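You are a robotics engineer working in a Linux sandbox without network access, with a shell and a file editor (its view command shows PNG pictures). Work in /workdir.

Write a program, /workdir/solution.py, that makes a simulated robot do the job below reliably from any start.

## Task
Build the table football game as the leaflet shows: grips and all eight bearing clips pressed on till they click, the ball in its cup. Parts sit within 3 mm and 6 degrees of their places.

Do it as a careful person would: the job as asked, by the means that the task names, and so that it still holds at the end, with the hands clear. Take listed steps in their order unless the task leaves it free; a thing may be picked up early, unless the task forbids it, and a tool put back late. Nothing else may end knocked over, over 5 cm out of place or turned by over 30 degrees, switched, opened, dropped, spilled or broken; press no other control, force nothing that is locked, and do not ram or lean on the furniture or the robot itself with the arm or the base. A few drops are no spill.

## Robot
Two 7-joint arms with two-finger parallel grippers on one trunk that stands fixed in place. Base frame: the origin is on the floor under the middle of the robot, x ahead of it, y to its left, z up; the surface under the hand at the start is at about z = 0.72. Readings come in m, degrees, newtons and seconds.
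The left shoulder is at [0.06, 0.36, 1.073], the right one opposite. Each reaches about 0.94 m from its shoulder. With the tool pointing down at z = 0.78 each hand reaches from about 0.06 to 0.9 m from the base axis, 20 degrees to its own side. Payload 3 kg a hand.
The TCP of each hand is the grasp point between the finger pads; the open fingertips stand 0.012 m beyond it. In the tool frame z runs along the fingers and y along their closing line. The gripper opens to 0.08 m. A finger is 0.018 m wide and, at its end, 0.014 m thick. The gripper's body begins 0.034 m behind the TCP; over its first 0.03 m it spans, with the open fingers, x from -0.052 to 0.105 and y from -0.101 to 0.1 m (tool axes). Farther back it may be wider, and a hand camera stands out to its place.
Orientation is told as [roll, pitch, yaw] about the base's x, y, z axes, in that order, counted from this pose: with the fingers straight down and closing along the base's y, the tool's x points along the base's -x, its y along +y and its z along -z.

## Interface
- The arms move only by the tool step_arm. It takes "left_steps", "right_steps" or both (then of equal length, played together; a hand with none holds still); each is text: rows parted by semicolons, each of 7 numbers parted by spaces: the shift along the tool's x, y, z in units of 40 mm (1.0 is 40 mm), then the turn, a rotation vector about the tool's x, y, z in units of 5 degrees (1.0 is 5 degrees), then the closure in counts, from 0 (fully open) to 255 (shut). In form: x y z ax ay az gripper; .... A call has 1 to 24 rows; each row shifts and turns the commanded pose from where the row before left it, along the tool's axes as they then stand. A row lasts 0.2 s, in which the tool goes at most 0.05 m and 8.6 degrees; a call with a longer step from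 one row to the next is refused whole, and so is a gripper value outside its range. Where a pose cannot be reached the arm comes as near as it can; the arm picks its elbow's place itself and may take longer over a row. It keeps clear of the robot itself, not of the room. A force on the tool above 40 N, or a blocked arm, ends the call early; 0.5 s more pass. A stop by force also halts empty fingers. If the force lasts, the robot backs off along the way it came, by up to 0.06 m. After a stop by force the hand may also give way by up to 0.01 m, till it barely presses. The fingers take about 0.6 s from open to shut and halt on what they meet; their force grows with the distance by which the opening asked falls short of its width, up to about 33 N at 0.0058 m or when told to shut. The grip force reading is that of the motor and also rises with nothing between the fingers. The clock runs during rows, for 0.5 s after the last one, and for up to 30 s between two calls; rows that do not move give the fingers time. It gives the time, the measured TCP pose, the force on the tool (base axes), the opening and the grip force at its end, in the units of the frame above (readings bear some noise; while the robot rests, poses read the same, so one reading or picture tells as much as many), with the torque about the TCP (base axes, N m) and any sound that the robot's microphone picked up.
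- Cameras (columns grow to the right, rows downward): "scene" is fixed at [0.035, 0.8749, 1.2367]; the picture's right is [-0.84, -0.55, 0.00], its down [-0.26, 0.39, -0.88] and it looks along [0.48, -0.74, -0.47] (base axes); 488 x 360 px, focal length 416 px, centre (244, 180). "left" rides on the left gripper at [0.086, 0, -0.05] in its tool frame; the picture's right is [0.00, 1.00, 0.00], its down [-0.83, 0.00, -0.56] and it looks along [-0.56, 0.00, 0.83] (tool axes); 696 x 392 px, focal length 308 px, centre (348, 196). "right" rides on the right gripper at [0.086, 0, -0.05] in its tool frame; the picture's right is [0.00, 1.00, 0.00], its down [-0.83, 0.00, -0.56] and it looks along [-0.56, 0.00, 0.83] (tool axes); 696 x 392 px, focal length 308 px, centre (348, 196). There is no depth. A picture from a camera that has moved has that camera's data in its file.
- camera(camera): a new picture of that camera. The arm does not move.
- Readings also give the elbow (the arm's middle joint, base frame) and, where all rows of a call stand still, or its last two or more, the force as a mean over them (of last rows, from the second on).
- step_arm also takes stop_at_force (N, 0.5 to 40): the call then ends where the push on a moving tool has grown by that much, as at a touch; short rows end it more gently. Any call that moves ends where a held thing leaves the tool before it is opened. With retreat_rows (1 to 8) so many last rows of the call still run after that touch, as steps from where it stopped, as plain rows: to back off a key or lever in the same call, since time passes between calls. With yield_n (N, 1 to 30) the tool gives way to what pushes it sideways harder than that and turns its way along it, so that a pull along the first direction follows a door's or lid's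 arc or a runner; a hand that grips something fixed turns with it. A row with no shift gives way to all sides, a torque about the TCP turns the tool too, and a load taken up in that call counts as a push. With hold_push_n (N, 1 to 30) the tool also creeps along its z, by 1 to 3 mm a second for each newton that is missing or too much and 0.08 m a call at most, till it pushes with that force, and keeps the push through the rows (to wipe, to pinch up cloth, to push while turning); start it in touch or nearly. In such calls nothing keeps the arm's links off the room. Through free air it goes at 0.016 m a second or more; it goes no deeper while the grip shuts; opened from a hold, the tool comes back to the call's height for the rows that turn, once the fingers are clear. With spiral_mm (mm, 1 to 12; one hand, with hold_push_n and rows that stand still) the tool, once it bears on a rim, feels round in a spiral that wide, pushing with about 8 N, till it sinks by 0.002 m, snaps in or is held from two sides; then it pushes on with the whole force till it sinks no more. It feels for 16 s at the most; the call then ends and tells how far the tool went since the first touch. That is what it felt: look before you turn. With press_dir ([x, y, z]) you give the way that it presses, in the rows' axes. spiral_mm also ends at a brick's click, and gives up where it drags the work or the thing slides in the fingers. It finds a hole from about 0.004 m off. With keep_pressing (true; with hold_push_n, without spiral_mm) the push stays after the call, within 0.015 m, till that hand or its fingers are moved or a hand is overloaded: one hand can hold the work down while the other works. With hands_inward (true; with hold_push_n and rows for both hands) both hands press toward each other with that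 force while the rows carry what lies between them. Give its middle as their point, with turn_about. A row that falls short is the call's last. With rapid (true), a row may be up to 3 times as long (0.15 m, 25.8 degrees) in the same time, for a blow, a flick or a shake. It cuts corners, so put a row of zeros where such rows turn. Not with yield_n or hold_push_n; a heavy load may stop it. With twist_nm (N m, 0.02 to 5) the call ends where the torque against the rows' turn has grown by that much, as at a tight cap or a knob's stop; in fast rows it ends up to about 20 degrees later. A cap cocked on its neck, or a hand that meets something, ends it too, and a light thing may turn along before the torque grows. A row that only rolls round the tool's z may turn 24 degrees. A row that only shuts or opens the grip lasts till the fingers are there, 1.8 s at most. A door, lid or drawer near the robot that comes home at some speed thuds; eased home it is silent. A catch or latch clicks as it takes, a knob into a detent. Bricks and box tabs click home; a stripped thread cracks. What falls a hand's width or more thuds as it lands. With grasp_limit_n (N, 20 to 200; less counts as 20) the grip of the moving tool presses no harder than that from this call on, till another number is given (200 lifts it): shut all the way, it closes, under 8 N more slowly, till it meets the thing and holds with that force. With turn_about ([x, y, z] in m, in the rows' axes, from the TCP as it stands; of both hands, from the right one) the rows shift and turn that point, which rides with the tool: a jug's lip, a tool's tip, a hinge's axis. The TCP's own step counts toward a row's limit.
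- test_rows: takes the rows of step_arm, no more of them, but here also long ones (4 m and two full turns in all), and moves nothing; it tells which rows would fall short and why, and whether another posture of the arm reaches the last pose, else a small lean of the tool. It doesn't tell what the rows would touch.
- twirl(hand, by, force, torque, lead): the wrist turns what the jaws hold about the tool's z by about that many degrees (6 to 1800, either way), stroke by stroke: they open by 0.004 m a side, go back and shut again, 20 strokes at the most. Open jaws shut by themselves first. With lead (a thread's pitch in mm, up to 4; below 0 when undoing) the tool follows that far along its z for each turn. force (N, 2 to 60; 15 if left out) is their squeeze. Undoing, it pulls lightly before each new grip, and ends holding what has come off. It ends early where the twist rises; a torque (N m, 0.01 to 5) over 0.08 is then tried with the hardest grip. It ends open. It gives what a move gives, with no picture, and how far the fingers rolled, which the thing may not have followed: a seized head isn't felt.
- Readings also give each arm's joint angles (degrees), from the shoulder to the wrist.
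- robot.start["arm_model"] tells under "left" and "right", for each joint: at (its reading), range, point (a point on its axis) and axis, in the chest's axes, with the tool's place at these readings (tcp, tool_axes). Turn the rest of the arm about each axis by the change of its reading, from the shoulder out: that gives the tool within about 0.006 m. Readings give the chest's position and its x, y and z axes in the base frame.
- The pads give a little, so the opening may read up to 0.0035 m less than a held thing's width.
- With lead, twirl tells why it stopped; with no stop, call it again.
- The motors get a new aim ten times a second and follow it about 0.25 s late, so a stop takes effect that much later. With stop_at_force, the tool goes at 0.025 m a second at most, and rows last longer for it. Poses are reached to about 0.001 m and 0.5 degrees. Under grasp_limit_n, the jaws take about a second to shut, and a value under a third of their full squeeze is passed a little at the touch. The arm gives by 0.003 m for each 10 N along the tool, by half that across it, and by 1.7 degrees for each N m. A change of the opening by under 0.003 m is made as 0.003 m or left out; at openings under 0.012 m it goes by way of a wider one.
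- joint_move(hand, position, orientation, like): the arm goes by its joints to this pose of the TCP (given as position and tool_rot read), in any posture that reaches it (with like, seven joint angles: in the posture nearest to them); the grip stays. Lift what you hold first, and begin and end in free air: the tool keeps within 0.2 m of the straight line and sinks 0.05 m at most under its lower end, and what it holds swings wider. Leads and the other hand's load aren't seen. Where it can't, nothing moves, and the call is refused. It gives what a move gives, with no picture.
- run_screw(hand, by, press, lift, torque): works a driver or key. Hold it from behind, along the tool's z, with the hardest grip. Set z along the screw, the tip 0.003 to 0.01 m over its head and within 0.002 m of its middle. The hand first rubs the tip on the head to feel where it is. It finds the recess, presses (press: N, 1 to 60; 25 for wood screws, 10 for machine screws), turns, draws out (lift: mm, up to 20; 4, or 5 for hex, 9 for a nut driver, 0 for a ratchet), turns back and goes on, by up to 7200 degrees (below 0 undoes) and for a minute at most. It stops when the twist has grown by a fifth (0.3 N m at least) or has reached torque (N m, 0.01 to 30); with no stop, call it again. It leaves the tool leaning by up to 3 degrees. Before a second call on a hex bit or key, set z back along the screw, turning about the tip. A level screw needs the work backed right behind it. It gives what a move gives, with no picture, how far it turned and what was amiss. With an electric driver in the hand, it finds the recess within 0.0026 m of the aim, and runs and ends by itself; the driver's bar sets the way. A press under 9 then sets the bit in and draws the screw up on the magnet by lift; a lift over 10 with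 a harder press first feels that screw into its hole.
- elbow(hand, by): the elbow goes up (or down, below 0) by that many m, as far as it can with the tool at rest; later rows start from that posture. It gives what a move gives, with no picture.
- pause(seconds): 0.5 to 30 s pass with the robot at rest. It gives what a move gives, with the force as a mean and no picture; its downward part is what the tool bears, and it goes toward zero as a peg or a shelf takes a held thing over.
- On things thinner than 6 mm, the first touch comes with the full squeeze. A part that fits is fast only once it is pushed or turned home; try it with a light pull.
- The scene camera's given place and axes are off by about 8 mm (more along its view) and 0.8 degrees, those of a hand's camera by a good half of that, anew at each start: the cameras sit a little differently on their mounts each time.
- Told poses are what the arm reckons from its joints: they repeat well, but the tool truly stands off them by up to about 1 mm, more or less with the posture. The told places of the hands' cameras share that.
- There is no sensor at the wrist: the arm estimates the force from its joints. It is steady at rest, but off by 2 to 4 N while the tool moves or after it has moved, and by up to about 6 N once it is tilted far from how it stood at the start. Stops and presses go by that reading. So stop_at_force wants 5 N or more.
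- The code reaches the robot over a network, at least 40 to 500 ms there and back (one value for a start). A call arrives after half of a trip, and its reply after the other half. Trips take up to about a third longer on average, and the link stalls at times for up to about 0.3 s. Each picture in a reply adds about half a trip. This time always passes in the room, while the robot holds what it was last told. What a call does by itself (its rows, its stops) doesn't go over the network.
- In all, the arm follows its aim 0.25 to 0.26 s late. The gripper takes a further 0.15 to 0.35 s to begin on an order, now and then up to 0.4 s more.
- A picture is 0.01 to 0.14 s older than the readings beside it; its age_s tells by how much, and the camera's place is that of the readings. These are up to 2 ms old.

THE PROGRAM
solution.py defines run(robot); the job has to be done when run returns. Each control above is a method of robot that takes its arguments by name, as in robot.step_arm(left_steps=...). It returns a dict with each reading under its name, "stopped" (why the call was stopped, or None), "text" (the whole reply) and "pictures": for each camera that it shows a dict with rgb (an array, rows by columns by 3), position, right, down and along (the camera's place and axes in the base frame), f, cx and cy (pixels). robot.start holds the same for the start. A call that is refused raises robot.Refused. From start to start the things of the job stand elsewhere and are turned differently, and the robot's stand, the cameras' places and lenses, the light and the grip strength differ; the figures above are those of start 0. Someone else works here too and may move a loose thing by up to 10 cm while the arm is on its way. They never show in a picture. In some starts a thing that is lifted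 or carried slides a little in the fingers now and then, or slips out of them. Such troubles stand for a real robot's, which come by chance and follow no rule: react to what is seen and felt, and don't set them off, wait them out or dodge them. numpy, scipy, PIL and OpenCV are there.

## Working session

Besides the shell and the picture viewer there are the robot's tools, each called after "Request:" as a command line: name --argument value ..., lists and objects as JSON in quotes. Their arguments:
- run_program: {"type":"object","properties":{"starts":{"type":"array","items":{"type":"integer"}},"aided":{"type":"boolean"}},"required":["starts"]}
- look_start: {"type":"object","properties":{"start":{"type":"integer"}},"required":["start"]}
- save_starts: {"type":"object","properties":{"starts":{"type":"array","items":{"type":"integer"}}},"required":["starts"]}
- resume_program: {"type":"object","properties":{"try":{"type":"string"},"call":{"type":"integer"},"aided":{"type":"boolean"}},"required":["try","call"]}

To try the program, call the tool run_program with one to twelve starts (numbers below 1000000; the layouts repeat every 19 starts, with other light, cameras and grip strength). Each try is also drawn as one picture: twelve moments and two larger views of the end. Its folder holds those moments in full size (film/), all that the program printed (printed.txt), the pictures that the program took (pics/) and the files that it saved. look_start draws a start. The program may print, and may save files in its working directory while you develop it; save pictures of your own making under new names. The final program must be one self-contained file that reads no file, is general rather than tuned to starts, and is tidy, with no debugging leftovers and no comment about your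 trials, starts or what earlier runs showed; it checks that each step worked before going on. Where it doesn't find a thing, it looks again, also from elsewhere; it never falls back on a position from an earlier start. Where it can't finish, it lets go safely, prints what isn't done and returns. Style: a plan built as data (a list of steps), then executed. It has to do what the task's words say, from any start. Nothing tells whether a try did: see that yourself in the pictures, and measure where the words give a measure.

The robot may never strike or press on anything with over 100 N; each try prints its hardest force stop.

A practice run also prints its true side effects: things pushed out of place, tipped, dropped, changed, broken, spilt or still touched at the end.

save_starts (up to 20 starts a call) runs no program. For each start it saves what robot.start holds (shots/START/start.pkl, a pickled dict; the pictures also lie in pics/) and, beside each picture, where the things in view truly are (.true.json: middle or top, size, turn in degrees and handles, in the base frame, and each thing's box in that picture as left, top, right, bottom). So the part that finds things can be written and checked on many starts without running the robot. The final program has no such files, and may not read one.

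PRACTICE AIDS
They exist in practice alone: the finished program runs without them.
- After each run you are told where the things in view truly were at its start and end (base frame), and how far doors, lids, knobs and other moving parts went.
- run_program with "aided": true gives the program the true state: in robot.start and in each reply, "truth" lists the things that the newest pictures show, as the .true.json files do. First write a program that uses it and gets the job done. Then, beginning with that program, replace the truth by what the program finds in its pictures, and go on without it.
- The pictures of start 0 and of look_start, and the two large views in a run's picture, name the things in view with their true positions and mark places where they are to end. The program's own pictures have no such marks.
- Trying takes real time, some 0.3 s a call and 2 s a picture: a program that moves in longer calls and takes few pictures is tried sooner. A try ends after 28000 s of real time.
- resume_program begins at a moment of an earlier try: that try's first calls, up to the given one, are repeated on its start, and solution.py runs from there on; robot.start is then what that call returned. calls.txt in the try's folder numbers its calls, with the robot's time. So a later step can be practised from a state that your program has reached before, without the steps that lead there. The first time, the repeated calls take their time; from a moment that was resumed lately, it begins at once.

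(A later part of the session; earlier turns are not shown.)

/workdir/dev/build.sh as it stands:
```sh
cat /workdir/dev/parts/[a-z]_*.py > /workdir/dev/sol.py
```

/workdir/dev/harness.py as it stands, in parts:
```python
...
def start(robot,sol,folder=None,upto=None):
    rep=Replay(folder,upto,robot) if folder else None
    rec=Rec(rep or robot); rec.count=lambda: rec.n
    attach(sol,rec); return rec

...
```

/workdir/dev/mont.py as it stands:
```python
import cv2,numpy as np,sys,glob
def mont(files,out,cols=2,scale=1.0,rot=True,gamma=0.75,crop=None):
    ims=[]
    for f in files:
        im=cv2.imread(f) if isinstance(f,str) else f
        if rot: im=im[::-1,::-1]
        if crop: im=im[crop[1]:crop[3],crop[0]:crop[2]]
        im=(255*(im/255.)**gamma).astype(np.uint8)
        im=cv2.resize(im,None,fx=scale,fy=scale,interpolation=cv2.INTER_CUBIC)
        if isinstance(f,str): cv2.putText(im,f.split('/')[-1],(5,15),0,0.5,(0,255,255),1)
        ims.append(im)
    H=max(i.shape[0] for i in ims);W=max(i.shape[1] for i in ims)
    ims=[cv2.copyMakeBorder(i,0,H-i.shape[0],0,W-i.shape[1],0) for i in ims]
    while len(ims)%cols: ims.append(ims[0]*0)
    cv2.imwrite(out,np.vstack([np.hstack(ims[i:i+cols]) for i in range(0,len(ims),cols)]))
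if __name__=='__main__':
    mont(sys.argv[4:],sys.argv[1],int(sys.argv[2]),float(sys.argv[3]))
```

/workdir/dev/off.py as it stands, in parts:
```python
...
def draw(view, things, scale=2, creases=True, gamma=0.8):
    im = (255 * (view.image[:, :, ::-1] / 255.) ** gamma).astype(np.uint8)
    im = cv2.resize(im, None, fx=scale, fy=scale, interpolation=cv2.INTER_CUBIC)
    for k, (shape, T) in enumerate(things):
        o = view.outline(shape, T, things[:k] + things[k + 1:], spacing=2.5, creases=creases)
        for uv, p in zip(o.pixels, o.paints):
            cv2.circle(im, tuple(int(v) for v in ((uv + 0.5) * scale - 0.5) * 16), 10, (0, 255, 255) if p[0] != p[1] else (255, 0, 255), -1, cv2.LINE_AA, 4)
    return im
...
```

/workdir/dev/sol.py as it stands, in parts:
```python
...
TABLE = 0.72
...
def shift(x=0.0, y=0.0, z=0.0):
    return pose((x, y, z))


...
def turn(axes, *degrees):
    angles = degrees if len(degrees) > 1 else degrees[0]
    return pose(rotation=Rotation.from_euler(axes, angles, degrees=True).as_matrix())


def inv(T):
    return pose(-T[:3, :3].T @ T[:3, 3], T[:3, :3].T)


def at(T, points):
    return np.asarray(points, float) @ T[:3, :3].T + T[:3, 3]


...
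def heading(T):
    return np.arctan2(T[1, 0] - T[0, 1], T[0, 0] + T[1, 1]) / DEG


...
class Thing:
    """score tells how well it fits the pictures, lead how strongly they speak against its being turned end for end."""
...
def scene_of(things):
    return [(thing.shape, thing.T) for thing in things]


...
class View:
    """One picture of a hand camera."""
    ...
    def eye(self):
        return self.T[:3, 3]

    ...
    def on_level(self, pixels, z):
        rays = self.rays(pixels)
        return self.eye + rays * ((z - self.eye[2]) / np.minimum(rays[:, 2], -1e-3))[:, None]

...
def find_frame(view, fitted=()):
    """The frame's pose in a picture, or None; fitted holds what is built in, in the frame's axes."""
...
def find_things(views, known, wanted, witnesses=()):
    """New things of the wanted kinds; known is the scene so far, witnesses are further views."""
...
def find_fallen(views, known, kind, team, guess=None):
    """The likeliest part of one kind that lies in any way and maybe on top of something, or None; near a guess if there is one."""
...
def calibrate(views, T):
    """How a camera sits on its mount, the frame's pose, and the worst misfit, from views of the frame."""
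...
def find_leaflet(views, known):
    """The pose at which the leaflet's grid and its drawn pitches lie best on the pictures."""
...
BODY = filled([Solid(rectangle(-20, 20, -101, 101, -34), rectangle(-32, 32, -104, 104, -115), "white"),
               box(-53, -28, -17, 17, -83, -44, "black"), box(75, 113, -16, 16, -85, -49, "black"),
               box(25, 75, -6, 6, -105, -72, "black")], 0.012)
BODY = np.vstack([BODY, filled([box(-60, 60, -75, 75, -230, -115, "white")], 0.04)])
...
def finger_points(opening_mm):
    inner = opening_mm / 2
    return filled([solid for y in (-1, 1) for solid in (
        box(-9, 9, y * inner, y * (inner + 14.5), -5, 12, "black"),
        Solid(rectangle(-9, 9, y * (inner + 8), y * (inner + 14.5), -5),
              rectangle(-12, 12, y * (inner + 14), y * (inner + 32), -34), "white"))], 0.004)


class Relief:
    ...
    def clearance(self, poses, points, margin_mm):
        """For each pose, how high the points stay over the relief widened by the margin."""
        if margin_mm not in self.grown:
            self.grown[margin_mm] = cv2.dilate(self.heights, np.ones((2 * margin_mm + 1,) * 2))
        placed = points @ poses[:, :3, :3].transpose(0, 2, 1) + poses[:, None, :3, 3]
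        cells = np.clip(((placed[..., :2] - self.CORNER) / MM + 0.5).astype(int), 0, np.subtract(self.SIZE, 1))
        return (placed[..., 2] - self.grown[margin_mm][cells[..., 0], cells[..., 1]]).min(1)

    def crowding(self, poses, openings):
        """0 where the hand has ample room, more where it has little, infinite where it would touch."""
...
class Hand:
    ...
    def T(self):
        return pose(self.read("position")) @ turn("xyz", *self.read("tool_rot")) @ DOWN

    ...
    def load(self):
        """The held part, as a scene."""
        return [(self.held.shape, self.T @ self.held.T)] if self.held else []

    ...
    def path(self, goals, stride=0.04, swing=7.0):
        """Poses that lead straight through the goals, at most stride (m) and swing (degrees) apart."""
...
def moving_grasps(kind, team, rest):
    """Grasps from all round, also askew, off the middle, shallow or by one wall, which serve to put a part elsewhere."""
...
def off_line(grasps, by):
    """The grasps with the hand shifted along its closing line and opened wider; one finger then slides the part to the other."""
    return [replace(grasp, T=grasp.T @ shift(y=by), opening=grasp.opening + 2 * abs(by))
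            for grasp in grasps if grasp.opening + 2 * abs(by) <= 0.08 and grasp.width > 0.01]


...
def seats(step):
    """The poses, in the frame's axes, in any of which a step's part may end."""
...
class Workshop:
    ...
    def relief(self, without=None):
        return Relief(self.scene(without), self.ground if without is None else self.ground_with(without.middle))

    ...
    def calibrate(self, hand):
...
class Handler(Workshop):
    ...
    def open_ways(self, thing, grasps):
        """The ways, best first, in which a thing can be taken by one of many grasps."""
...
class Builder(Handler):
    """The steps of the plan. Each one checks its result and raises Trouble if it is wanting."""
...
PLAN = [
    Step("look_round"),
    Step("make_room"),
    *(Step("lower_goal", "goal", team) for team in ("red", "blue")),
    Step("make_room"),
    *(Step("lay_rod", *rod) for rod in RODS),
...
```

View /tmp/a.png

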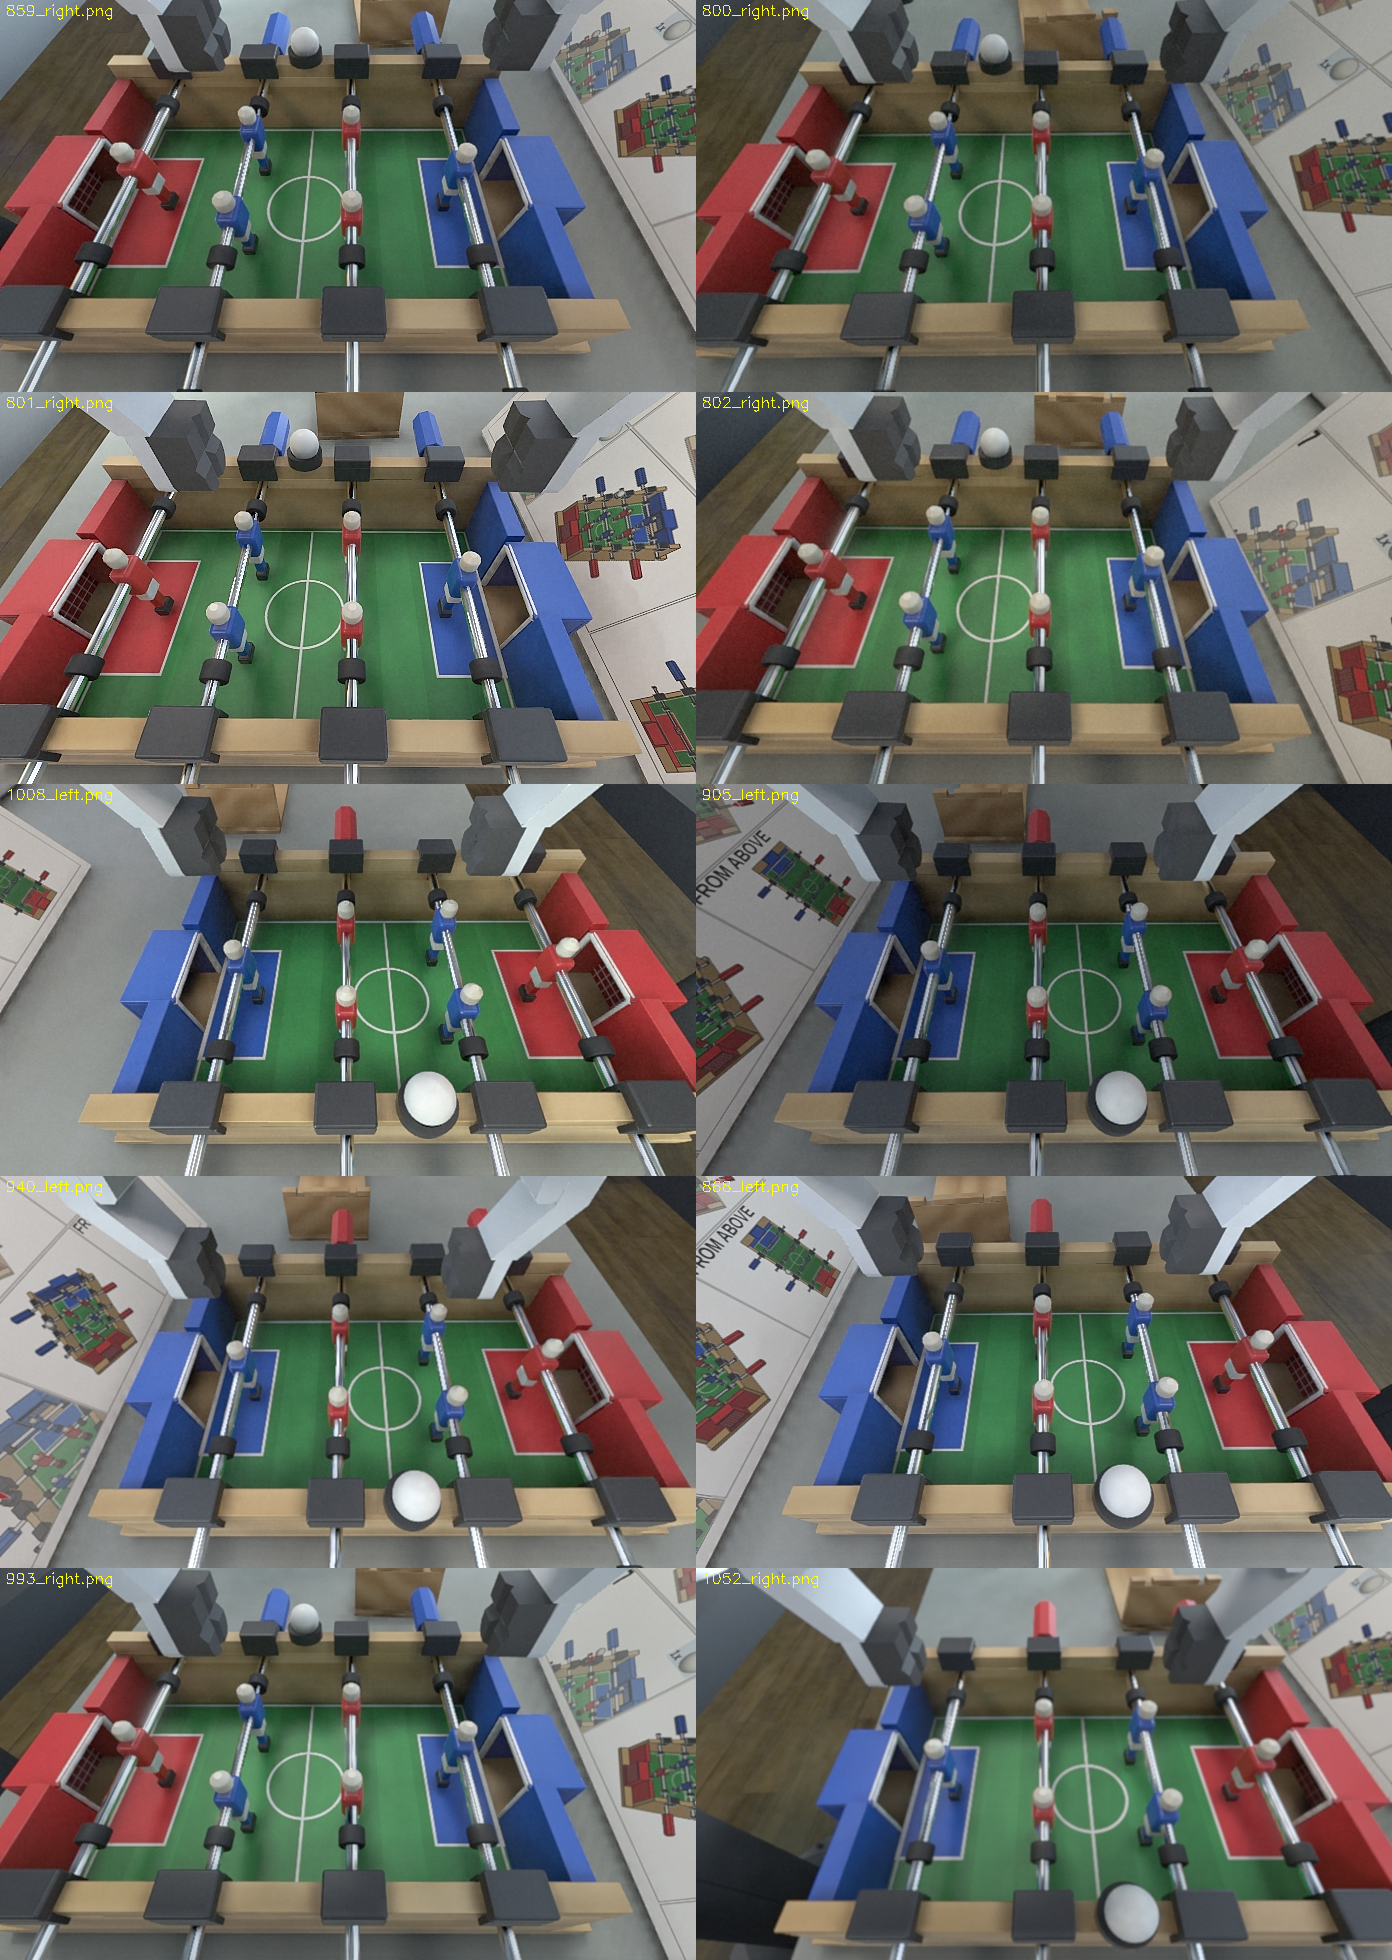

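```bash
cd /workdir; cat dev/parts/f_grasps*; grep -n "def find_leaflet" -A48 dev/parts/d_find*; grep -n "leaflet" dev/parts/b_models*
```

```text
# ---------------------------------------------------------------- grasps and seats

PITCHES = (0, 12, 24, 35, -10, -20)
BORE = 26
GRIP_ON_ROD = shift(y=(BARE_END + 28 - BORE) * MM)


@dataclass(frozen=True)
class Step:
    """action names a method of the Builder; rod is a key of SLOTS; wall is +1 for the wall with the cup."""
    action: str
    kind: str = ""
    team: str = ""
    rod: tuple = ()
    wall: int = 0

    def __str__(self):
        place = f" on the {self.rod[1]} {self.rod[0]} rod" if self.rod else ""
        place += {0: "", 1: " at the cup's wall", -1: " at the wall without the cup"}[self.wall]
        words = (self.action.split("_")[0], self.team, self.kind) if self.kind else self.action.split("_")
        return " ".join(filter(None, words)) + place


@dataclass(eq=False)
class Grasp:
    """The tool's pose in the part's axes before (T) and after the fingers shut, which may turn the part.

    leave is how the part is turned, but for its heading, when it is set down again.
    """
    T: np.ndarray
    shut: np.ndarray
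    leave: np.ndarray
    width: float
    opening: float
    cost: float

    @property
    def least(self):
        """The opening under which the fingers cannot be holding the part."""
        return max(self.width - 0.004, self.width / 2)


def grasp_at(point, yaw, pitch, width, play=12, roll=0, skew=0, cost=0.0, axes=np.eye(4), tip=0):
    """The pads' middle lies at a point (mm) of some axes of the part, whose z is up.

    A pitch above 0 raises the camera. The hand tips by tip degrees before it sets the part down.
    """
    T = tool(np.multiply(point, MM), yaw + skew, pitch) @ turn("x", roll) @ shift(z=-PAD)
    leave = turn("zyz", -yaw, tip, yaw) @ pose(rotation=axes[:3, :3].T)
    return Grasp(axes @ T, axes @ turn("z", -skew) @ T, leave, width * MM, min(80, width + play) * MM,
                 cost + (abs(pitch) + abs(roll) + abs(skew)) / 25)


def pad_reach(pitch):
    """How far (mm) the pads' lowest corner lies under their middle."""
    return 9 * (np.cos(pitch * DEG) + abs(np.sin(pitch * DEG)))


@cache
def building_grasps(kind):
    """The grasps with which a part can be built in."""
    ways = list(product((0, 180), PITCHES))
    if kind == "goal":
        return [grasp_at((x, 0, z), yaw, pitch, 57.6, cost=cost) for yaw, pitch in ways
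                for x, z, cost in ((-8.5, 39, 0), (-11, 39, 0.3), (-8.5, 44, 1), (-11, 44, 1.3), (-9.5, 47.5, 2))]
    if kind == "clip":
        return [grasp_at((0, 0, pad_reach(pitch) + 4), yaw, pitch, 18.8) for yaw, pitch in ways]
    if kind == "grip":
        return [grasp_at((0, 2, pad_reach(pitch) - 6.5), yaw + 90, pitch, 20) for yaw, pitch in ways]
    if kind == "ball":
        return [grasp_at((0, 0, pad_reach(pitch) - 3), yaw, pitch, 20, 14)
                for yaw, pitch in product(range(0, 360, 30), (0, 20))]
    return [grasp_at((0, 22 if kind == "keeper" else 9, 2), yaw, 0, 6, 16, roll)
            for yaw, roll in product((90, -90), (0, 12, -12, 24, -24))]


def open_on_top(kind, rest):
    return kind == "goal" and rest in (4, 5)


def sides(kind, team, rest):
    """For each way round that a resting part can be pinched: the hand's yaw, level axes in the part's middle,
    and the part's length, width and height (mm) as that hand has them."""
    shape = model(kind, team)
    for yaw in range(0, 360, 180 if open_on_top(kind, rest) else 90):
        yield yaw, pose(shape.middle) @ inv(RESTS[rest]), *np.ptp(at(turn("z", -yaw) @ RESTS[rest], shape.points), axis=0) / MM


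@cache
def moving_grasps(kind, team, rest):
    """Grasps from all round, also askew, off the middle, shallow or by one wall, which serve to put a part elsewhere."""
    grasps, off_middle = [], (0, 3, -3) if kind == "ball" else (0, 6, -6, 11, -11)
    for (yaw, axes, length, width, height), skew, pitch, aside, up in product(
            sides(kind, team, rest), (0, 11, -11, 22, -22, 33, -33, 45), (0, 10, 20, 30, 42, 50, -7, -15), off_middle, (0, 5)):
        play = width * (np.cos(skew * DEG) - 1) + length * abs(np.sin(skew * DEG)) + 10
        point = at(turn("z", yaw + skew), (aside, 0, max(pad_reach(pitch) + 3.5, height - 7.5) + up - height / 2))
        cost = 0.5 * (width > length) + (abs(aside) + up) / 8
        grasps.append(grasp_at(point, yaw, pitch, width, play, skew=skew, cost=cost, axes=axes))
    if open_on_top(kind, rest):
        _, axes, length, width, height = next(sides(kind, team, rest))
        walls = ((0, width / 2 - 1.5, 0), (0, 1.5 - width / 2, 0), (1.5 - length / 2, 0, 90))
        grasps += [grasp_at((x, y, height / 2 - depth), yaw + flip, pitch, 3.5, 14, cost=2.5 - depth / 8, axes=axes)
                   for (x, y, yaw), flip, pitch, depth in product(walls, (0, 180), (0, 15, -15), (8, 2))]
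    return grasps


def off_line(grasps, by):
    """The grasps with the hand shifted along its closing line and opened wider; one finger then slides the part to the other."""
    return [replace(grasp, T=grasp.T @ shift(y=by), opening=grasp.opening + 2 * abs(by))
            for grasp in grasps if grasp.opening + 2 * abs(by) <= 0.08 and grasp.width > 0.01]


@cache
def turning_grasps(kind, team, rest):
    """Slanting grasps at a toppled part's top edge. Slanted the other way, they set it on a side that is nearer upright."""
    grasps, shape, bare_table = [], model(kind, team), Relief([])
    slants = [pair[::way] for pair in ((52, -36), (47, -31), (47, -26), (41, -33)) for way in (1, -1)]
    for (yaw, axes, length, width, height), (pick, put) in product(sides(kind, team, rest), slants):
        inset = 8 if kind == "goal" else 3
        point = at(turn("z", yaw), (np.sign(pick) * (length / 2 - inset), 0, height / 2 - inset))
        grasp = grasp_at(point, yaw, pick, width, cost=(put < pick) * -0.5 + (90 - abs(put - pick)) / 10, axes=axes, tip=put - pick)
        ends = np.array([shape.resting(R, (0.5, 0)) for R in (RESTS[rest], grasp.leave)])
        nearer = kind == "grip" or ends[1, 2, 2] > ends[0, 2, 2] + 0.5
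        if nearer and np.isfinite(bare_table.crowding(ends @ grasp.T, grasp.opening)).all():
            grasps.append(grasp)
    return grasps


# The grasps by which the frame can be drawn over the table.
WALL_GRASPS = [grasp_at((x, y * WALL, 70), yaw, 0, 12, 16, cost=abs(x) / 100)
               for (x, y), yaw in product(((0, -1), *product((-67, 67), (-1, 1))), (0, 180))]


def rod_grasps(rod):
    """From above, whichever way the men point. They swing down once the rod hangs in a rack."""
    axes = turn("y", np.arctan2(rod.T[2, 0], rod.T[2, 2]) / DEG)
    return [grasp_at((0, y, 4.5), yaw, 0, 6, play, roll, cost=abs(y) / 50, axes=axes)
            for y, yaw, play, roll in product((0, 20, -20, 42, -42, 76, -76, 100, -100), (90, -90), (16, 9), (0, 10, -10))
            if all(abs(y - man) > 19 for man in MEN[rod.kind])]


def rod_seat(kind, team):
    return shift(SLOTS[kind, team] * MM, 0, ROD_LEVEL * MM) @ turn("z", 0 if team == "blue" else 180)


def seats(step):
    """The poses, in the frame's axes, in any of which a step's part may end."""
    if step.kind == "goal":
        return [turn("z", 0 if step.team == "red" else 180) @ shift(-152.5 * MM, 0, 12.7 * MM)]
    if step.kind == "clip":
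        return [shift(SLOTS[step.rod] * MM, step.wall * WALL * MM, 66.6 * MM) @ turn("z", yaw) for yaw in (0, 180)]
    if step.kind == "grip":
        return [rod_seat(*step.rod) @ GRIP_ON_ROD]
    if step.kind == "ball":
        return [shift(0, WALL * MM, 91 * MM) @ turn("z", yaw) for yaw in range(0, 360, 45)]
    return [rod_seat(step.kind, step.team)]


def lead_in(kind):
    """Where a part begins its way in, from its seat."""
    return shift(y=(BORE + 6) * MM) if kind == "grip" else np.eye(4)


247:def find_leaflet(views, known):
248-    """The pose at which the leaflet's grid and its drawn pitches lie best on the pictures."""
249-    cell, back, reach = 0.004, 16, 64
250-    xs, ys = np.meshgrid(np.arange(0.55, 1.4, cell), np.arange(-0.5, 0.5, cell), indexing="ij")
251-    votes = np.zeros((len(PRINTS), *xs.shape))
252-    for view in views:
253-        free = cv2.erode(np.float32(~view.covered(known + view.hand)), np.ones((9, 9)))
254-        light = np.log(cv2.GaussianBlur(view.image.mean(2), (0, 0), 0.7) + 8)
255-        lines = ramp(cv2.morphologyEx(light, cv2.MORPH_BLACKHAT, np.ones((5, 5))), 0.03, 0.1)
256-        maps = {name: cv2.GaussianBlur(marks * free, (0, 0), blur) - cv2.GaussianBlur(marks * free, (0, 0), 4 * blur)
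257-                for name, marks, blur in (("line", lines, 1.2), ("green", view.colours["green"], 6))}
258-        for row, (name, up, _, weight) in zip(votes, PRINTS):
259-            pixels = view.project(np.stack([xs, ys, 0 * xs + TABLE + 0.866 * up * MM], -1))[0].astype(np.float32)
260-            row += weight * cv2.remap(maps[name], pixels, None, cv2.INTER_LINEAR)
261-    best = Thing("leaflet", "", np.eye(4), -np.inf)
262-    for yaw in range(-12, 13):
263-        total = 0
264-        for row, (_, up, places, _) in zip(votes, PRINTS):
265-            for across in places:
266-                i, j = np.round(at(turn("z", yaw), [0.5 * up * MM, across * MM, 0])[:2] / cell).astype(int) + [back, reach]
267-                total = total + row[i:i + len(xs) - reach - back, j:j + len(xs[0]) - 2 * reach]
268-        i, j = np.unravel_index(total.argmax(), total.shape)
269-        if total[i, j] > best.score:
270-            best.T, best.score = shift(xs[i + back, 0], ys[0, j + reach], TABLE) @ turn("z", yaw), total[i, j]
271-    return best
272-
273-
144:def leaflet_model():
159:            "leaflet": leaflet_model}[kind]()
```

```bash
cd /workdir; cat dev/wrap.sh dev/drive.py; grep -n "BODY\|def finger_points" -A6 dev/parts/b_models* dev/parts/e_arm* | head -80
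```

```text
#!/bin/sh
# dev wrapper: sh wrap.sh "drive arguments"
sh /workdir/dev/build.sh
printf 'import sys\nsys.path.insert(0,"/workdir/dev")\nfrom drive import drive\ndef run(robot): drive(robot,%s)\n' "$1" > /workdir/solution.py
cat /workdir/solution.py
"""dev only: runs the plan with a trace, saving the state before each step; drops=p lets parts fall on purpose"""
import sys,os,time,traceback,shutil,importlib.util
os.environ['OMP_NUM_THREADS']=os.environ['OPENBLAS_NUM_THREADS']='1'
sys.path.insert(0,'/workdir/dev')
import cv2; cv2.setNumThreads(1)
import numpy as np
import sol,harness
def dropper(shop,rec,p,kinds,seed):
    rng=np.random.default_rng(seed); bring=shop.fetch; done=set()
    def fetch(step):
        way=bring(step); hand=way.hand
        if step in done or step.kind not in kinds or rng.random()>p: return way
        done.add(step)
        a,b=hand.T[:3,3],(shop.frame.T@way.seat)[:3,3]
        for _ in range(30):
            q=a+(b-a)*rng.uniform(0,.9); l=sol.at(sol.inv(shop.frame.T),q)
            if step.kind in('goal',*sol.MEN) or abs(l[0])>.2 or abs(l[1])>.14: break
        else: q=a
        T=sol.tool((q[0],q[1],max(sol.TABLE+.16,hand.T[2,3])),sol.heading(hand.T@sol.DOWN),rng.uniform(-15,35))@sol.turn('x',rng.uniform(-12,12))
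        if step.kind in sol.MEN: T=sol.raised(T,.03)
        try: shop.travel(hand,T)
        except sol.Trouble:
            if hand.slipped: raise
        d=(b-a)*[1,1,0]; d*=.02/np.linalg.norm(d); T=hand.aim
        hand.closure=0; hand.play([sol.pose(d*k)@T for k in(1,2,3)]); hand.set_opening(0)
        raise sol.Trouble('TEST DROP '+step.kind)
    shop.fetch=fetch
def zoner(shop,rec,seed):
    rng=np.random.default_rng(seed); bring=shop.fetch; chosen=[sol.PLAN[rng.choice([10,12,14,15,17,18,19,20])]]
    def fetch(step):
        way=bring(step); hand=way.hand
        if step not in chosen: return way
        chosen.clear()
        l=sol.at(sol.inv(shop.frame.T),hand.T[:3,3]); q=sol.at(shop.frame.T,[rng.choice([-.067,0,.067,.13,-.13]),np.sign(l[1])*rng.uniform(.118,.135),0])
        shop.travel(hand,sol.tool((q[0],q[1],sol.TABLE+.112),sol.heading(shop.frame.T)+(180 if abs(sol.heading(shop.frame.T))>90 else 0)+rng.uniform(-25,25)))
        hand.set_opening(.05); hand.set_opening(0)
        raise sol.Trouble('TEST DROP '+step.kind)
    shop.fetch=fetch
def shover(shop,rec,rng):
    grips=[s for s in sol.PLAN if s.kind=='grip' and s not in shop.built]
    sol.ASIDE=.055; home=shop.first_place; shop.first_place=shop.frame.T[:2,3]
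    moves=[]
    for sol.ASIDE in (.055,.07,.09):
        moves+=[m for m in shop.frame_moves() if np.linalg.norm(m[:2,3])>sol.ASIDE-.002 and shop.supposing(m,lambda: any(min(shop.seat_costs(g))==np.inf for g in grips))]
    sol.ASIDE=.042; shop.first_place=home
    holds=shop.any_ways(sol.WALL_GRASPS); hc=lambda: shop.pick_costs([shop.frame.T],holds,shop.relief())[0]
    for k in rng.permutation(len(moves)):
        m=moves[k]; c=hc()+shop.supposing(m,hc)
        if c.min()<np.inf:
            print('SHOVE',np.round(m[:2,3]*1000)); rec.note('SHOVE',m[:2,3])
            try: shop.draw_frame(holds[c.argmin()],m)
            except sol.Trouble as e: print('shove trouble',e); shop.upset=True
            break
def drive(robot,shove=False,zone=False,resume=None,only=None,until=None,maxfails=1,tries=None,drops=0,kinds=('goal','keeper','striker','clip','grip','ball'),seed=0):
    fails=0; sol.TRIES=tries or sol.TRIES
    shutil.copy('/workdir/dev/sol.py','sol_used.py')
    if resume: shop,rec,first=harness.restore(robot,sol,*resume,sol.Builder)
    else:
        rec=harness.start(robot,sol); shop=sol.Builder(rec); first=0
    if drops: dropper(shop,rec,drops,kinds,seed+int(abs(shop.readings['left_position'][0])*1e4))
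    if zone: zoner(shop,rec,seed+int(abs(shop.readings['left_position'][0])*1e4))
    t0=time.time()
    try:
        for k,step in enumerate(sol.PLAN):
            if k<first or (only and k not in only): continue
            if until is not None and k>=until: break
            if shove and k==17: shover(shop,rec,np.random.default_rng(seed+int(abs(robot.start['left_position'][0])*1e4)))
            if k: harness.save(shop,rec,k)
            rec.note('   ## STEP',k,step,f'cpu{time.process_time():.0f} real{time.time()-t0:.0f}')
            if not sol.carry_out(shop,step):
                print('GAVE UP at',k,step); fails+=1
                if fails>=maxfails: break
        else: print('built' if not fails else 'ended')
    except Exception:
        print(''.join(traceback.format_exc().splitlines(True)[-7:])); rec.note(traceback.format_exc())
    harness.save(shop,rec,k)
    print(f'calls {rec.n} t {shop.readings["t"]:.0f} cpu {time.process_time():.0f} real {time.time()-t0:.0f}')
dev/parts/e_arm.py:75:BODY = filled([Solid(rectangle(-20, 20, -101, 101, -34), rectangle(-32, 32, -104, 104, -115), "white"),
dev/parts/e_arm.py-76-               box(-53, -28, -17, 17, -83, -44, "black"), box(75, 113, -16, 16, -85, -49, "black"),
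dev/parts/e_arm.py-77-               box(25, 75, -6, 6, -105, -72, "black")], 0.012)
dev/parts/e_arm.py:78:BODY = np.vstack([BODY, filled([box(-60, 60, -75, 75, -230, -115, "white")], 0.04)])
dev/parts/e_arm.py-79-
dev/parts/e_arm.py-80-
dev/parts/e_arm.py-81-@cache
dev/parts/e_arm.py:82:def finger_points(opening_mm):
dev/parts/e_arm.py-83-    inner = opening_mm / 2
dev/parts/e_arm.py-84-    return filled([solid for y in (-1, 1) for solid in (
dev/parts/e_arm.py-85-        box(-9, 9, y * inner, y * (inner + 14.5), -5, 12, "black"),
dev/parts/e_arm.py-86-        Solid(rectangle(-9, 9, y * (inner + 8), y * (inner + 14.5), -5),
dev/parts/e_arm.py-87-              rectangle(-12, 12, y * (inner + 14), y * (inner + 32), -34), "white"))], 0.004)
dev/parts/e_arm.py-88-
--
dev/parts/e_arm.py:136:                       | (self.clearance(poses[free], BODY, body_margin) < (body_margin - 1) * MM))
dev/parts/e_arm.py-137-            cost[free[touches]] += price
dev/parts/e_arm.py-138-        return cost
dev/parts/e_arm.py-139-
dev/parts/e_arm.py-140-
dev/parts/e_arm.py-141-class Hand:
dev/parts/e_arm.py-142-    """One arm with its gripper and camera. aim is the pose that it was last told, T the measured one."""
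```

```bash
cd /workdir; sed -n 88,244p dev/parts/e_arm.py; sed -n 140,152p dev/parts/b_models.py; grep -n "^def \|^class " dev/parts/d_find.py dev/parts/c_vision.py; sed -n '/^def find_fallen/,/^def find_[a-z]*(/p' dev/parts/d_find.py | head -70
```

```text
class Relief:
    """The height of whatever stands on the table, on a 1 mm grid. Far from the known ground, something is assumed to."""

    CORNER, SIZE = np.array([0.0, -1.0]), (1400, 2000)

    def __init__(self, scene, ground=None):
        self.heights, self.grown = np.full(self.SIZE, TABLE, np.float32), {}
        if ground is not None:
            self.heights += 0.08
            cv2.polylines(self.heights, [self.hull(ground)], True, TABLE, 220)
            cv2.fillConvexPoly(self.heights, self.hull(ground), TABLE)
        bodies = [at(T, solid.points) for shape, T in scene for solid in shape.solids]
        for points in sorted(bodies, key=lambda points: points[:, 2].max()):
            cv2.fillConvexPoly(self.heights, self.hull(points), float(points[:, 2].max()))

    def hull(self, points):
        return cv2.convexHull(np.round((points[:, :2] - self.CORNER)[:, ::-1] / MM).astype(np.int32))

    def free_spots(self, ground, near, count=24):
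        """Points of the known ground with much room around them and not far from a point."""
        room, headroom = (cv2.distanceTransform((self.heights < TABLE + height).astype(np.uint8), cv2.DIST_L2, 3)[::10, ::10]
                          for height in (0.002, 0.03))
        inside = cv2.fillConvexPoly(np.zeros(self.SIZE, np.uint8), self.hull(ground), 1)[::10, ::10]
        places = np.moveaxis(np.indices(room.shape), 0, -1) * 0.01 + self.CORNER
        merit = np.minimum(room, 55) / 12 + np.minimum(headroom, 125) / 25 - np.linalg.norm(places - near[:2], axis=2) / 0.12
        merit[(room < 36) | (cv2.erode(inside, np.ones((3, 3))) == 0)] = -np.inf
        spots = []
        while len(spots) < count and merit.max() > -np.inf:
            spots.append(places[np.unravel_index(merit.argmax(), merit.shape)])
            merit[np.linalg.norm(places - spots[-1], axis=2) < 0.045] = -np.inf
        return spots

    def clearance(self, poses, points, margin_mm):
        """For each pose, how high the points stay over the relief widened by the margin."""
        if margin_mm not in self.grown:
            self.grown[margin_mm] = cv2.dilate(self.heights, np.ones((2 * margin_mm + 1,) * 2))
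        placed = points @ poses[:, :3, :3].transpose(0, 2, 1) + poses[:, None, :3, 3]
        cells = np.clip(((placed[..., :2] - self.CORNER) / MM + 0.5).astype(int), 0, np.subtract(self.SIZE, 1))
        return (placed[..., 2] - self.grown[margin_mm][cells[..., 0], cells[..., 1]]).min(1)

    def crowding(self, poses, openings):
        """0 where the hand has ample room, more where it has little, infinite where it would touch."""
        cost, openings = np.zeros(len(poses)), np.round(np.divide(openings, MM))
        for opening, (finger_margin, body_margin, price) in product(np.unique(openings), ((1, 5, np.inf), (3, 9, 1.0), (6, 16, 0.3))):
            free = np.flatnonzero(np.isfinite(cost) & (openings == opening))
            touches = ((self.clearance(poses[free], finger_points(opening), finger_margin) < 1.5 * MM)
                       | (self.clearance(poses[free], BODY, body_margin) < (body_margin - 1) * MM))
            cost[free[touches]] += price
        return cost


class Hand:
    """One arm with its gripper and camera. aim is the pose that it was last told, T the measured one."""

    def __init__(self, robot, readings, side):
        self.robot, self.readings, self.side = robot, readings, side
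        self.chain = Chain(readings["arm_model"][side], readings["chest position"])
        self.mount_error, self.closure = np.eye(4), 0
        self.aim, self.held = self.T, None
        self.parked = self.clicked = False

    def read(self, name):
        return np.array(self.readings[f"{self.side}_{name}"])

    @property
    def T(self):
        return pose(self.read("position")) @ turn("xyz", *self.read("tool_rot")) @ DOWN

    @property
    def opening(self):
        return float(self.read("grip_width"))

    @property
    def force(self):
        return self.read("contact_force")

    @property
    def slipped(self):
        return bool(self.held) and self.opening < self.held.grasp.least

    def load(self):
        """The held part, as a scene."""
        return [(self.held.shape, self.T @ self.held.T)] if self.held else []

    def call(self, control, **arguments):
        try:
            reply = getattr(self.robot, control)(**arguments)
        except self.robot.Refused as refusal:
            raise Refusal(f"{control} was refused: {refusal}") from refusal
        self.readings.update(reply)
        self.clicked |= any(sound in str(reply.get("heard")) for sound in ("snap", "click"))
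        return reply

    def path(self, goals, stride=0.04, swing=7.0):
        """Poses that lead straight through the goals, at most stride (m) and swing (degrees) apart."""
        poses = []
        for start, goal in zip([self.aim, *goals], goals):
            distance, angle = gap(start, goal)
            count = int(max(distance / stride, angle / swing)) + 1
            poses += [start @ nudge(twist(inv(start) @ goal) * k / count) for k in range(1, count + 1)]
        return poses

    def play(self, poses, **options):
        """Runs one row for each pose, in several calls if they are many; gives the last reply."""
        for first in range(0, len(poses), 24):
            way = [self.aim, *poses[first:first + 24]]
            rows = [twist(inv(a) @ b) / np.repeat([0.04, 5 * DEG], 3) for a, b in zip(way, way[1:])]
            text = "; ".join(" ".join(f"{value:.5f}" for value in row) + f" {self.closure}" for row in rows)
            reply = self.call("step_arm", **{f"{self.side}_steps": text}, **options)
            self.aim = way[-1]
            if reply["stopped"]:
                fine, here = [a @ nudge(twist(inv(a) @ b) * k) for a, b in zip(way, way[1:]) for k in np.linspace(0, 1, 200)], self.T
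                self.aim = min(fine, key=lambda T: np.linalg.norm(T[:3, 3] - here[:3, 3]))
                break
        return reply

    def move(self, *goals, stride=0.04, settle=False):
        """Through free air."""
        self.parked = False
        reply = self.play(self.path(goals, stride) + [goals[-1]] * (2 if settle else 0))
        distance, angle = gap(self.T, goals[-1])
        if reply["stopped"] or distance > 0.012 or angle > 4:
            self.aim = self.T
            raise Trouble(f"the {self.side} hand fell short by {distance / MM:.0f} mm ({reply['stopped']})")

    def feel(self, goal, stride=0.02, force=6):
        """Slowly toward a goal; tells whether a touch ended it."""
        self.parked = False
        return bool(self.play(self.path([goal], stride), stop_at_force=force)["stopped"])

    def approach(self, goal):
        """Slowly through a narrow place. A single touch may be noise in the force."""
        if self.feel(goal, force=8) and self.feel(goal, force=8):
            raise Trouble(f"the {self.side} hand has met something")

    def set_opening(self, opening, now=True):
        self.closure = int(np.clip(round(255 * (1 - opening / 0.08)), 0, 255))
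        if now:
            self.play([self.aim])

    def swing_to(self, goal, posture):
        """By the joints, in the given posture."""
        self.parked = False
        orientation = Rotation.from_matrix((goal @ DOWN)[:3, :3]).as_euler("xyz", degrees=True)
        reply = self.call("joint_move", hand=self.side, position=goal[:3, 3].tolist(),
                          orientation=orientation.tolist(), like=np.degrees(posture).tolist())
        self.aim = self.T if reply["stopped"] else goal
        if reply["stopped"]:
            raise Trouble(f"the {self.side} arm was stopped: {reply['stopped']}")

    def view(self, picture=None):
        picture = picture or self.call("camera", camera=self.side)["pictures"][self.side]
        return View(picture, self.mount_error, [(fingers_model(self.opening), self.T)])


    heights, radii = 10.05 * np.sin(angles), 10.05 * np.cos(angles)
    return Shape([drum(2, heights[k], heights[k + 1], radii[k], "white", end_radius=radii[k + 1]) for k in range(8)])


def leaflet_model():
    """A board that leans back from its lower edge, in strips for the height map."""
    return Shape([Solid(rectangle(0.5 * w, 0.5 * w + 20, -213, 213, 0), rectangle(0.5 * w, 0.5 * w + 20, -213, 213, 0.866 * w + 9), "white")
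                  for w in range(0, 307, 10)])


@cache
def model(kind, team=""):
    if kind in MEN:
dev/parts/d_find.py:13:def blobs(view, colour, least, most, bridge=5):
dev/parts/d_find.py:24:def best_guesses(view, maps, pixel, radius, kind, team, rests=RESTS[:1], height=0.0):
dev/parts/d_find.py:37:def find_frame(view, fitted=()):
dev/parts/d_find.py:51:def identify(view, maps, pixel, radius, kind, team, others):
dev/parts/d_find.py:62:def rods_in(rack, views, others):
dev/parts/d_find.py:73:def confirm(thing, views, others):
dev/parts/d_find.py:97:def find_things(views, known, wanted, witnesses=()):
dev/parts/d_find.py:129:def free_fit(views, kind, team, T, reaches, others):
dev/parts/d_find.py:142:def find_fallen(views, known, kind, team, guess=None):
dev/parts/d_find.py:183:def unexplained(view, known, paint):
dev/parts/d_find.py:189:def evidence(view, thing, others):
dev/parts/d_find.py:200:def find_edge(views, frame):
dev/parts/d_find.py:213:def overlaps(thing, things):
dev/parts/d_find.py:218:def calibrate(views, T):
dev/parts/d_find.py:247:def find_leaflet(views, known):
dev/parts/c_vision.py:3:def ramp(values, low, high):
dev/parts/c_vision.py:7:def closed(image, width):
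dev/parts/c_vision.py:11:def cast(scene, eye, rays):
dev/parts/c_vision.py:33:class Outline:
dev/parts/c_vision.py:43:class View:
dev/parts/c_vision.py:179:def spread(xy=0.0, z=0.0, tilt=0.0, yaw=0.0):
dev/parts/c_vision.py:185:class Fit:
dev/parts/c_vision.py:192:def fit(views, shape, T, freedom, reaches=(6, 4, 2.5, 2), others=(), pivot=None, creases=False):
dev/parts/c_vision.py:221:def scan(view, maps, shape, guesses, reach, grain):
dev/parts/c_vision.py:252:def likeness(view, shape, T, others, bridge=1):
dev/parts/c_vision.py:263:def bore_evidence(view, T, others):
def find_fallen(views, known, kind, team, guess=None):
    """The likeliest part of one kind that lies in any way and maybe on top of something, or None; near a guess if there is one."""
    paint, options = team or {"clip": "black", "ball": "white"}[kind], []
    least, most = (60, 1500) if kind in MEN else next(sizes for name, _, *sizes in BLOBS if name == paint)
    maps = [{name: unexplained(view, known, name) for name in (paint, "black")[:1 + (kind in MEN)]} for view in views]
    heights = TABLE + np.arange(0.005, 0.11, 0.002)

    def near(points):
        return not guess or np.linalg.norm(points - guess.middle, axis=-1).min() < 0.015 + 0.4 * np.ptp(guess.shape.points)

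    for view, own in zip(views, maps):
        for pixel, radius in blobs(view, own[paint], least, most):
            ray = np.vstack([view.on_level(pixel, height) for height in heights])
            if not near(ray) or any(np.linalg.norm(ray - thing.middle, axis=1).min() < max(radius, 0.05 * (kind in MEN))
                                    and thing.score > 0.8 for thing in options):
                continue
            votes = sum(cv2.remap(cv2.GaussianBlur(other[paint], (0, 0), 0.5 * radius * view.f / view.project(ray[0])[1]),
                                  np.float32(witness.project(ray)[0][None]), None, cv2.INTER_LINEAR)[0]
                        for witness, other in zip(views, maps) if witness is not view)
            if np.max(votes) > 0.2:
                options += [free_fit(views, kind, team, T, (12, 8, 5, 3), known)
                            for rests, height in product(LYING[kind], (0, heights[votes.argmax()]))
                            for T in best_guesses(view, own, pixel, radius, kind, team, rests, height)[:1]]
    if guess:
        options.append(free_fit(views, kind, team, guess.T, (8, 5, 3), known))
    log('fallen options', sorted((round(float(t.score), 2) for t in options), reverse=True)[:8], len(options))  # DBG
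    options = [thing for thing in options if thing.score > 0.4 and near(thing.middle)]
    if not options:
        return None
    best = max(options, key=lambda thing: thing.score ** 2 * max(1, sum(likeness(view, thing.shape, thing.T, known) for view in views)))
    options = [best] + [free_fit(views, kind, team, best.T @ about(best.shape.middle, R), (5, 3), known) for R in ALIKE[kind]]
    weights = [sum(evidence(view, thing, known) for view in views) + 1000 * thing.score * (kind == "clip") for thing in options]
    log('alike', [(t.rest, round(float(t.score), 2), round(float(w))) for t, w in zip(options, weights)])  # DBG
    best = options[np.argmax(weights)]
    best.lead = max(weights) - sorted([-np.inf, *weights])[-2]
    if kind == "clip" and guess and best.lead < 50:  # in doubt it counts as toppled, so that it is moved and examined again
        best = max(options, key=lambda thing: thing.score - thing.upright)
        return best if best.score > 0.65 and best.middle[2] < TABLE + 0.012 else None
    return best if best.score > 0.5 else None


def unexplained(view, known, paint):
    """A paint's colour map without the lines of a goal's net; undecided where the known scene has that paint too."""
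    taken = cv2.dilate(np.float32((view.painted(known) == PAINT[paint]) | view.covered(view.hand)), np.ones((7, 7)))
    return np.minimum(closed(view.colours[paint], 5), 1 - 0.7 * taken)


def evidence(view, thing, others):
    """A measure by which poses of much the same outline can be compared."""
    if thing.kind == "grip":
        return bore_evidence(view, thing.T, others)
    if thing.kind == "clip":
        result = fit([view], thing.shape, thing.T, spread(xy=1, yaw=1), (3, 2), others, creases=True)
        return result.count * (2 * result.score - 1)
    net_line = 2 * MM * view.f / np.linalg.norm(view.eye - thing.middle)
    return likeness(view, thing.shape, thing.T, others, 1 + 2 * int(net_line) * (thing.kind == "goal"))


def find_edge(views, frame):
```

```bash
cd /workdir; export OMP_NUM_THREADS=1 OPENBLAS_NUM_THREADS=1; cat > dev/t_401.py <<'E'
import sys,glob,json; sys.path.insert(0,'/workdir/dev')
from off import *
def pic(folder,name):
    f=f'/workdir/runs/{folder}/pics/{name}.json'; d=json.load(open(f)); d['rgb']=cv2.imread(f[:-4]+'png')[:,:,::-1]; return d
F='035_start401'
T0=shift(.565,-.026,TABLE)@turn('z',-93+90)@shift(y=-0.0034)
def views(names,side_err):
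    return [View(pic(F,n),side_err[n.split('_')[1]],[]) for n in names]
err={}
for side,names in (('left',['006_left','010_left','013_left','017_left']),('right',['031_right','034_right','038_right','041_right'])):
    vs=views(names,{side:np.eye(4)}); T=find_frame(vs[1]); e,T,w=calibrate(vs,T); err[side]=e; print(side,T[:3,3],heading(T),w)
frame=Thing('frame','',T)
ov=views(['021_left','024_left','045_right','048_right','006_left','010_left','013_left','017_left','031_right','034_right','038_right','041_right'],err)
leaf=find_leaflet(ov,scene_of([frame])); print('leaflet',leaf.T[:3,3],heading(leaf.T))
racks=find_things(ov[:4],scene_of([frame]),{'rack'},ov[4:]); print([(t.name,t.T[:3,3]) for t in racks])
ex=views(['152_left','155_left','158_left','163_left'],err)
g=Thing('clip','',shift(*ex[2].on_level(np.array([696-(1312-1044)/.75,392-(1327-1176)/.75]),TABLE+.012)[0][:2],TABLE)) if 1 else None
print(g.T[:3,3])
clip=find_fallen(ex,scene_of([frame]+racks),'clip','',g); print(clip.middle,clip.rest,clip.score,heading(clip.T))
print('in leaflet axes',at(inv(leaf.T),clip.middle),'frame axes',at(inv(frame.T),clip.middle))
pickle.dump(dict(frame=frame,leaf=leaf,racks=racks,clip=clip),open('/workdir/dev/s401.pkl','wb'))
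cv2.imwrite('/tmp/a.png',np.vstack([np.hstack([draw(v,scene_of([clip,frame])+[],1)[::-1,::-1] for v in ex[k:k+2]]) for k in (0,2)]))
E
python dev/t_401.py
```

```text
left [ 0.566 -0.03   0.72 ] -2.8657513800249084 2.1317854016547404
right [ 0.566 -0.029  0.72 ] -2.4251707492556447 2.746272420586188
leaflet [ 0.802 -0.04   0.72 ] -2.0
[(('rack', ''), array([0.671, 0.296, 0.72 ])), (('keeper', 'blue'), array([0.701, 0.296, 0.775])), (('striker', 'blue'), array([0.641, 0.296, 0.775])), (('rack', ''), array([ 0.671, -0.374,  0.72 ])), (('striker', 'red'), array([ 0.702, -0.373,  0.775])), (('keeper', 'red'), array([ 0.641, -0.373,  0.775]))]
[0.795 0.035 0.72 ]
[0.797 0.037 0.733] 3 0.7647173448429571 105.08814067899722
in leaflet axes [-0.007  0.076  0.013] frame axes [0.229 0.075 0.013]
```

```bash
cd /workdir; export OMP_NUM_THREADS=1 OPENBLAS_NUM_THREADS=1; cat > dev/t_401b.py <<'E'
import sys,glob,json; sys.path.insert(0,'/workdir/dev')
from off import *
import sol
S=pickle.load(open('/workdir/dev/s401.pkl','rb'))
class R: start=pickle.load(open('/workdir/shots/2/start.pkl','rb')); Refused=Exception
shop=Builder(R); shop.frame=S['frame']; shop.first_place=shop.frame.T[:2,3].copy(); shop.edge=.35
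clip=S['clip']; shop.things=[S['leaf'],clip]+[t for t in S['racks'] if t.kind=='rack']
shop.ground=np.array([[.39,-.5,TABLE],[.39,.5,TABLE],[.8,.5,TABLE],[.8,-.5,TABLE]])
G=moving_grasps('clip','',clip.rest)
def count(tag):
    r=shop.relief(clip); out=[]
    for gs in (G,off_line(G,.016)+off_line(G,-.016)):
        P=clip.T@np.array([g.T for g in gs]); op=[g.opening for g in gs]
        room=r.crowding(P,op); fing=np.array([r.clearance(p[None],finger_points(round(o*1000)),1)[0] for p,o in zip(P,op)])>.0015; body=r.clearance(P,BODY,5)>.004
        out.append((len(gs),int(fing.sum()),int(body.sum()),int(np.isfinite(room).sum()),len(shop.open_ways(clip,gs))))
    print(tag,out)
f0=shop.frame.T.copy()
for built in (0,1):
    if built: shop.built={s:Thing(s.kind,s.team,seats(s)[0]) for s in PLAN[:15] if s.kind}
    for dx in (0,-.025,-.042,-.08,-.3):
        shop.frame.T=shift(dx)@f0; count((built,dx))
E
python dev/t_401b.py
```

```text
(0, 0) [(2560, 168, 0, 0, 0), (5120, 248, 0, 0, 0)]
(0, -0.025) [(2560, 168, 12, 5, 10), (5120, 248, 24, 11, 22)]
(0, -0.042) [(2560, 168, 23, 12, 24), (5120, 248, 48, 23, 46)]
(0, -0.08) [(2560, 168, 92, 37, 71), (5120, 248, 204, 81, 146)]
(0, -0.3) [(2560, 168, 122, 51, 99), (5120, 248, 254, 88, 160)]
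(1, 0) [(2560, 168, 0, 0, 0), (5120, 242, 0, 0, 0)]
(1, -0.025) [(2560, 168, 2, 1, 2), (5120, 248, 18, 9, 18)]
(1, -0.042) [(2560, 168, 20, 9, 18), (5120, 248, 45, 23, 46)]
(1, -0.08) [(2560, 168, 92, 37, 71), (5120, 248, 186, 73, 130)]
(1, -0.3) [(2560, 168, 122, 51, 99), (5120, 248, 254, 88, 160)]
```

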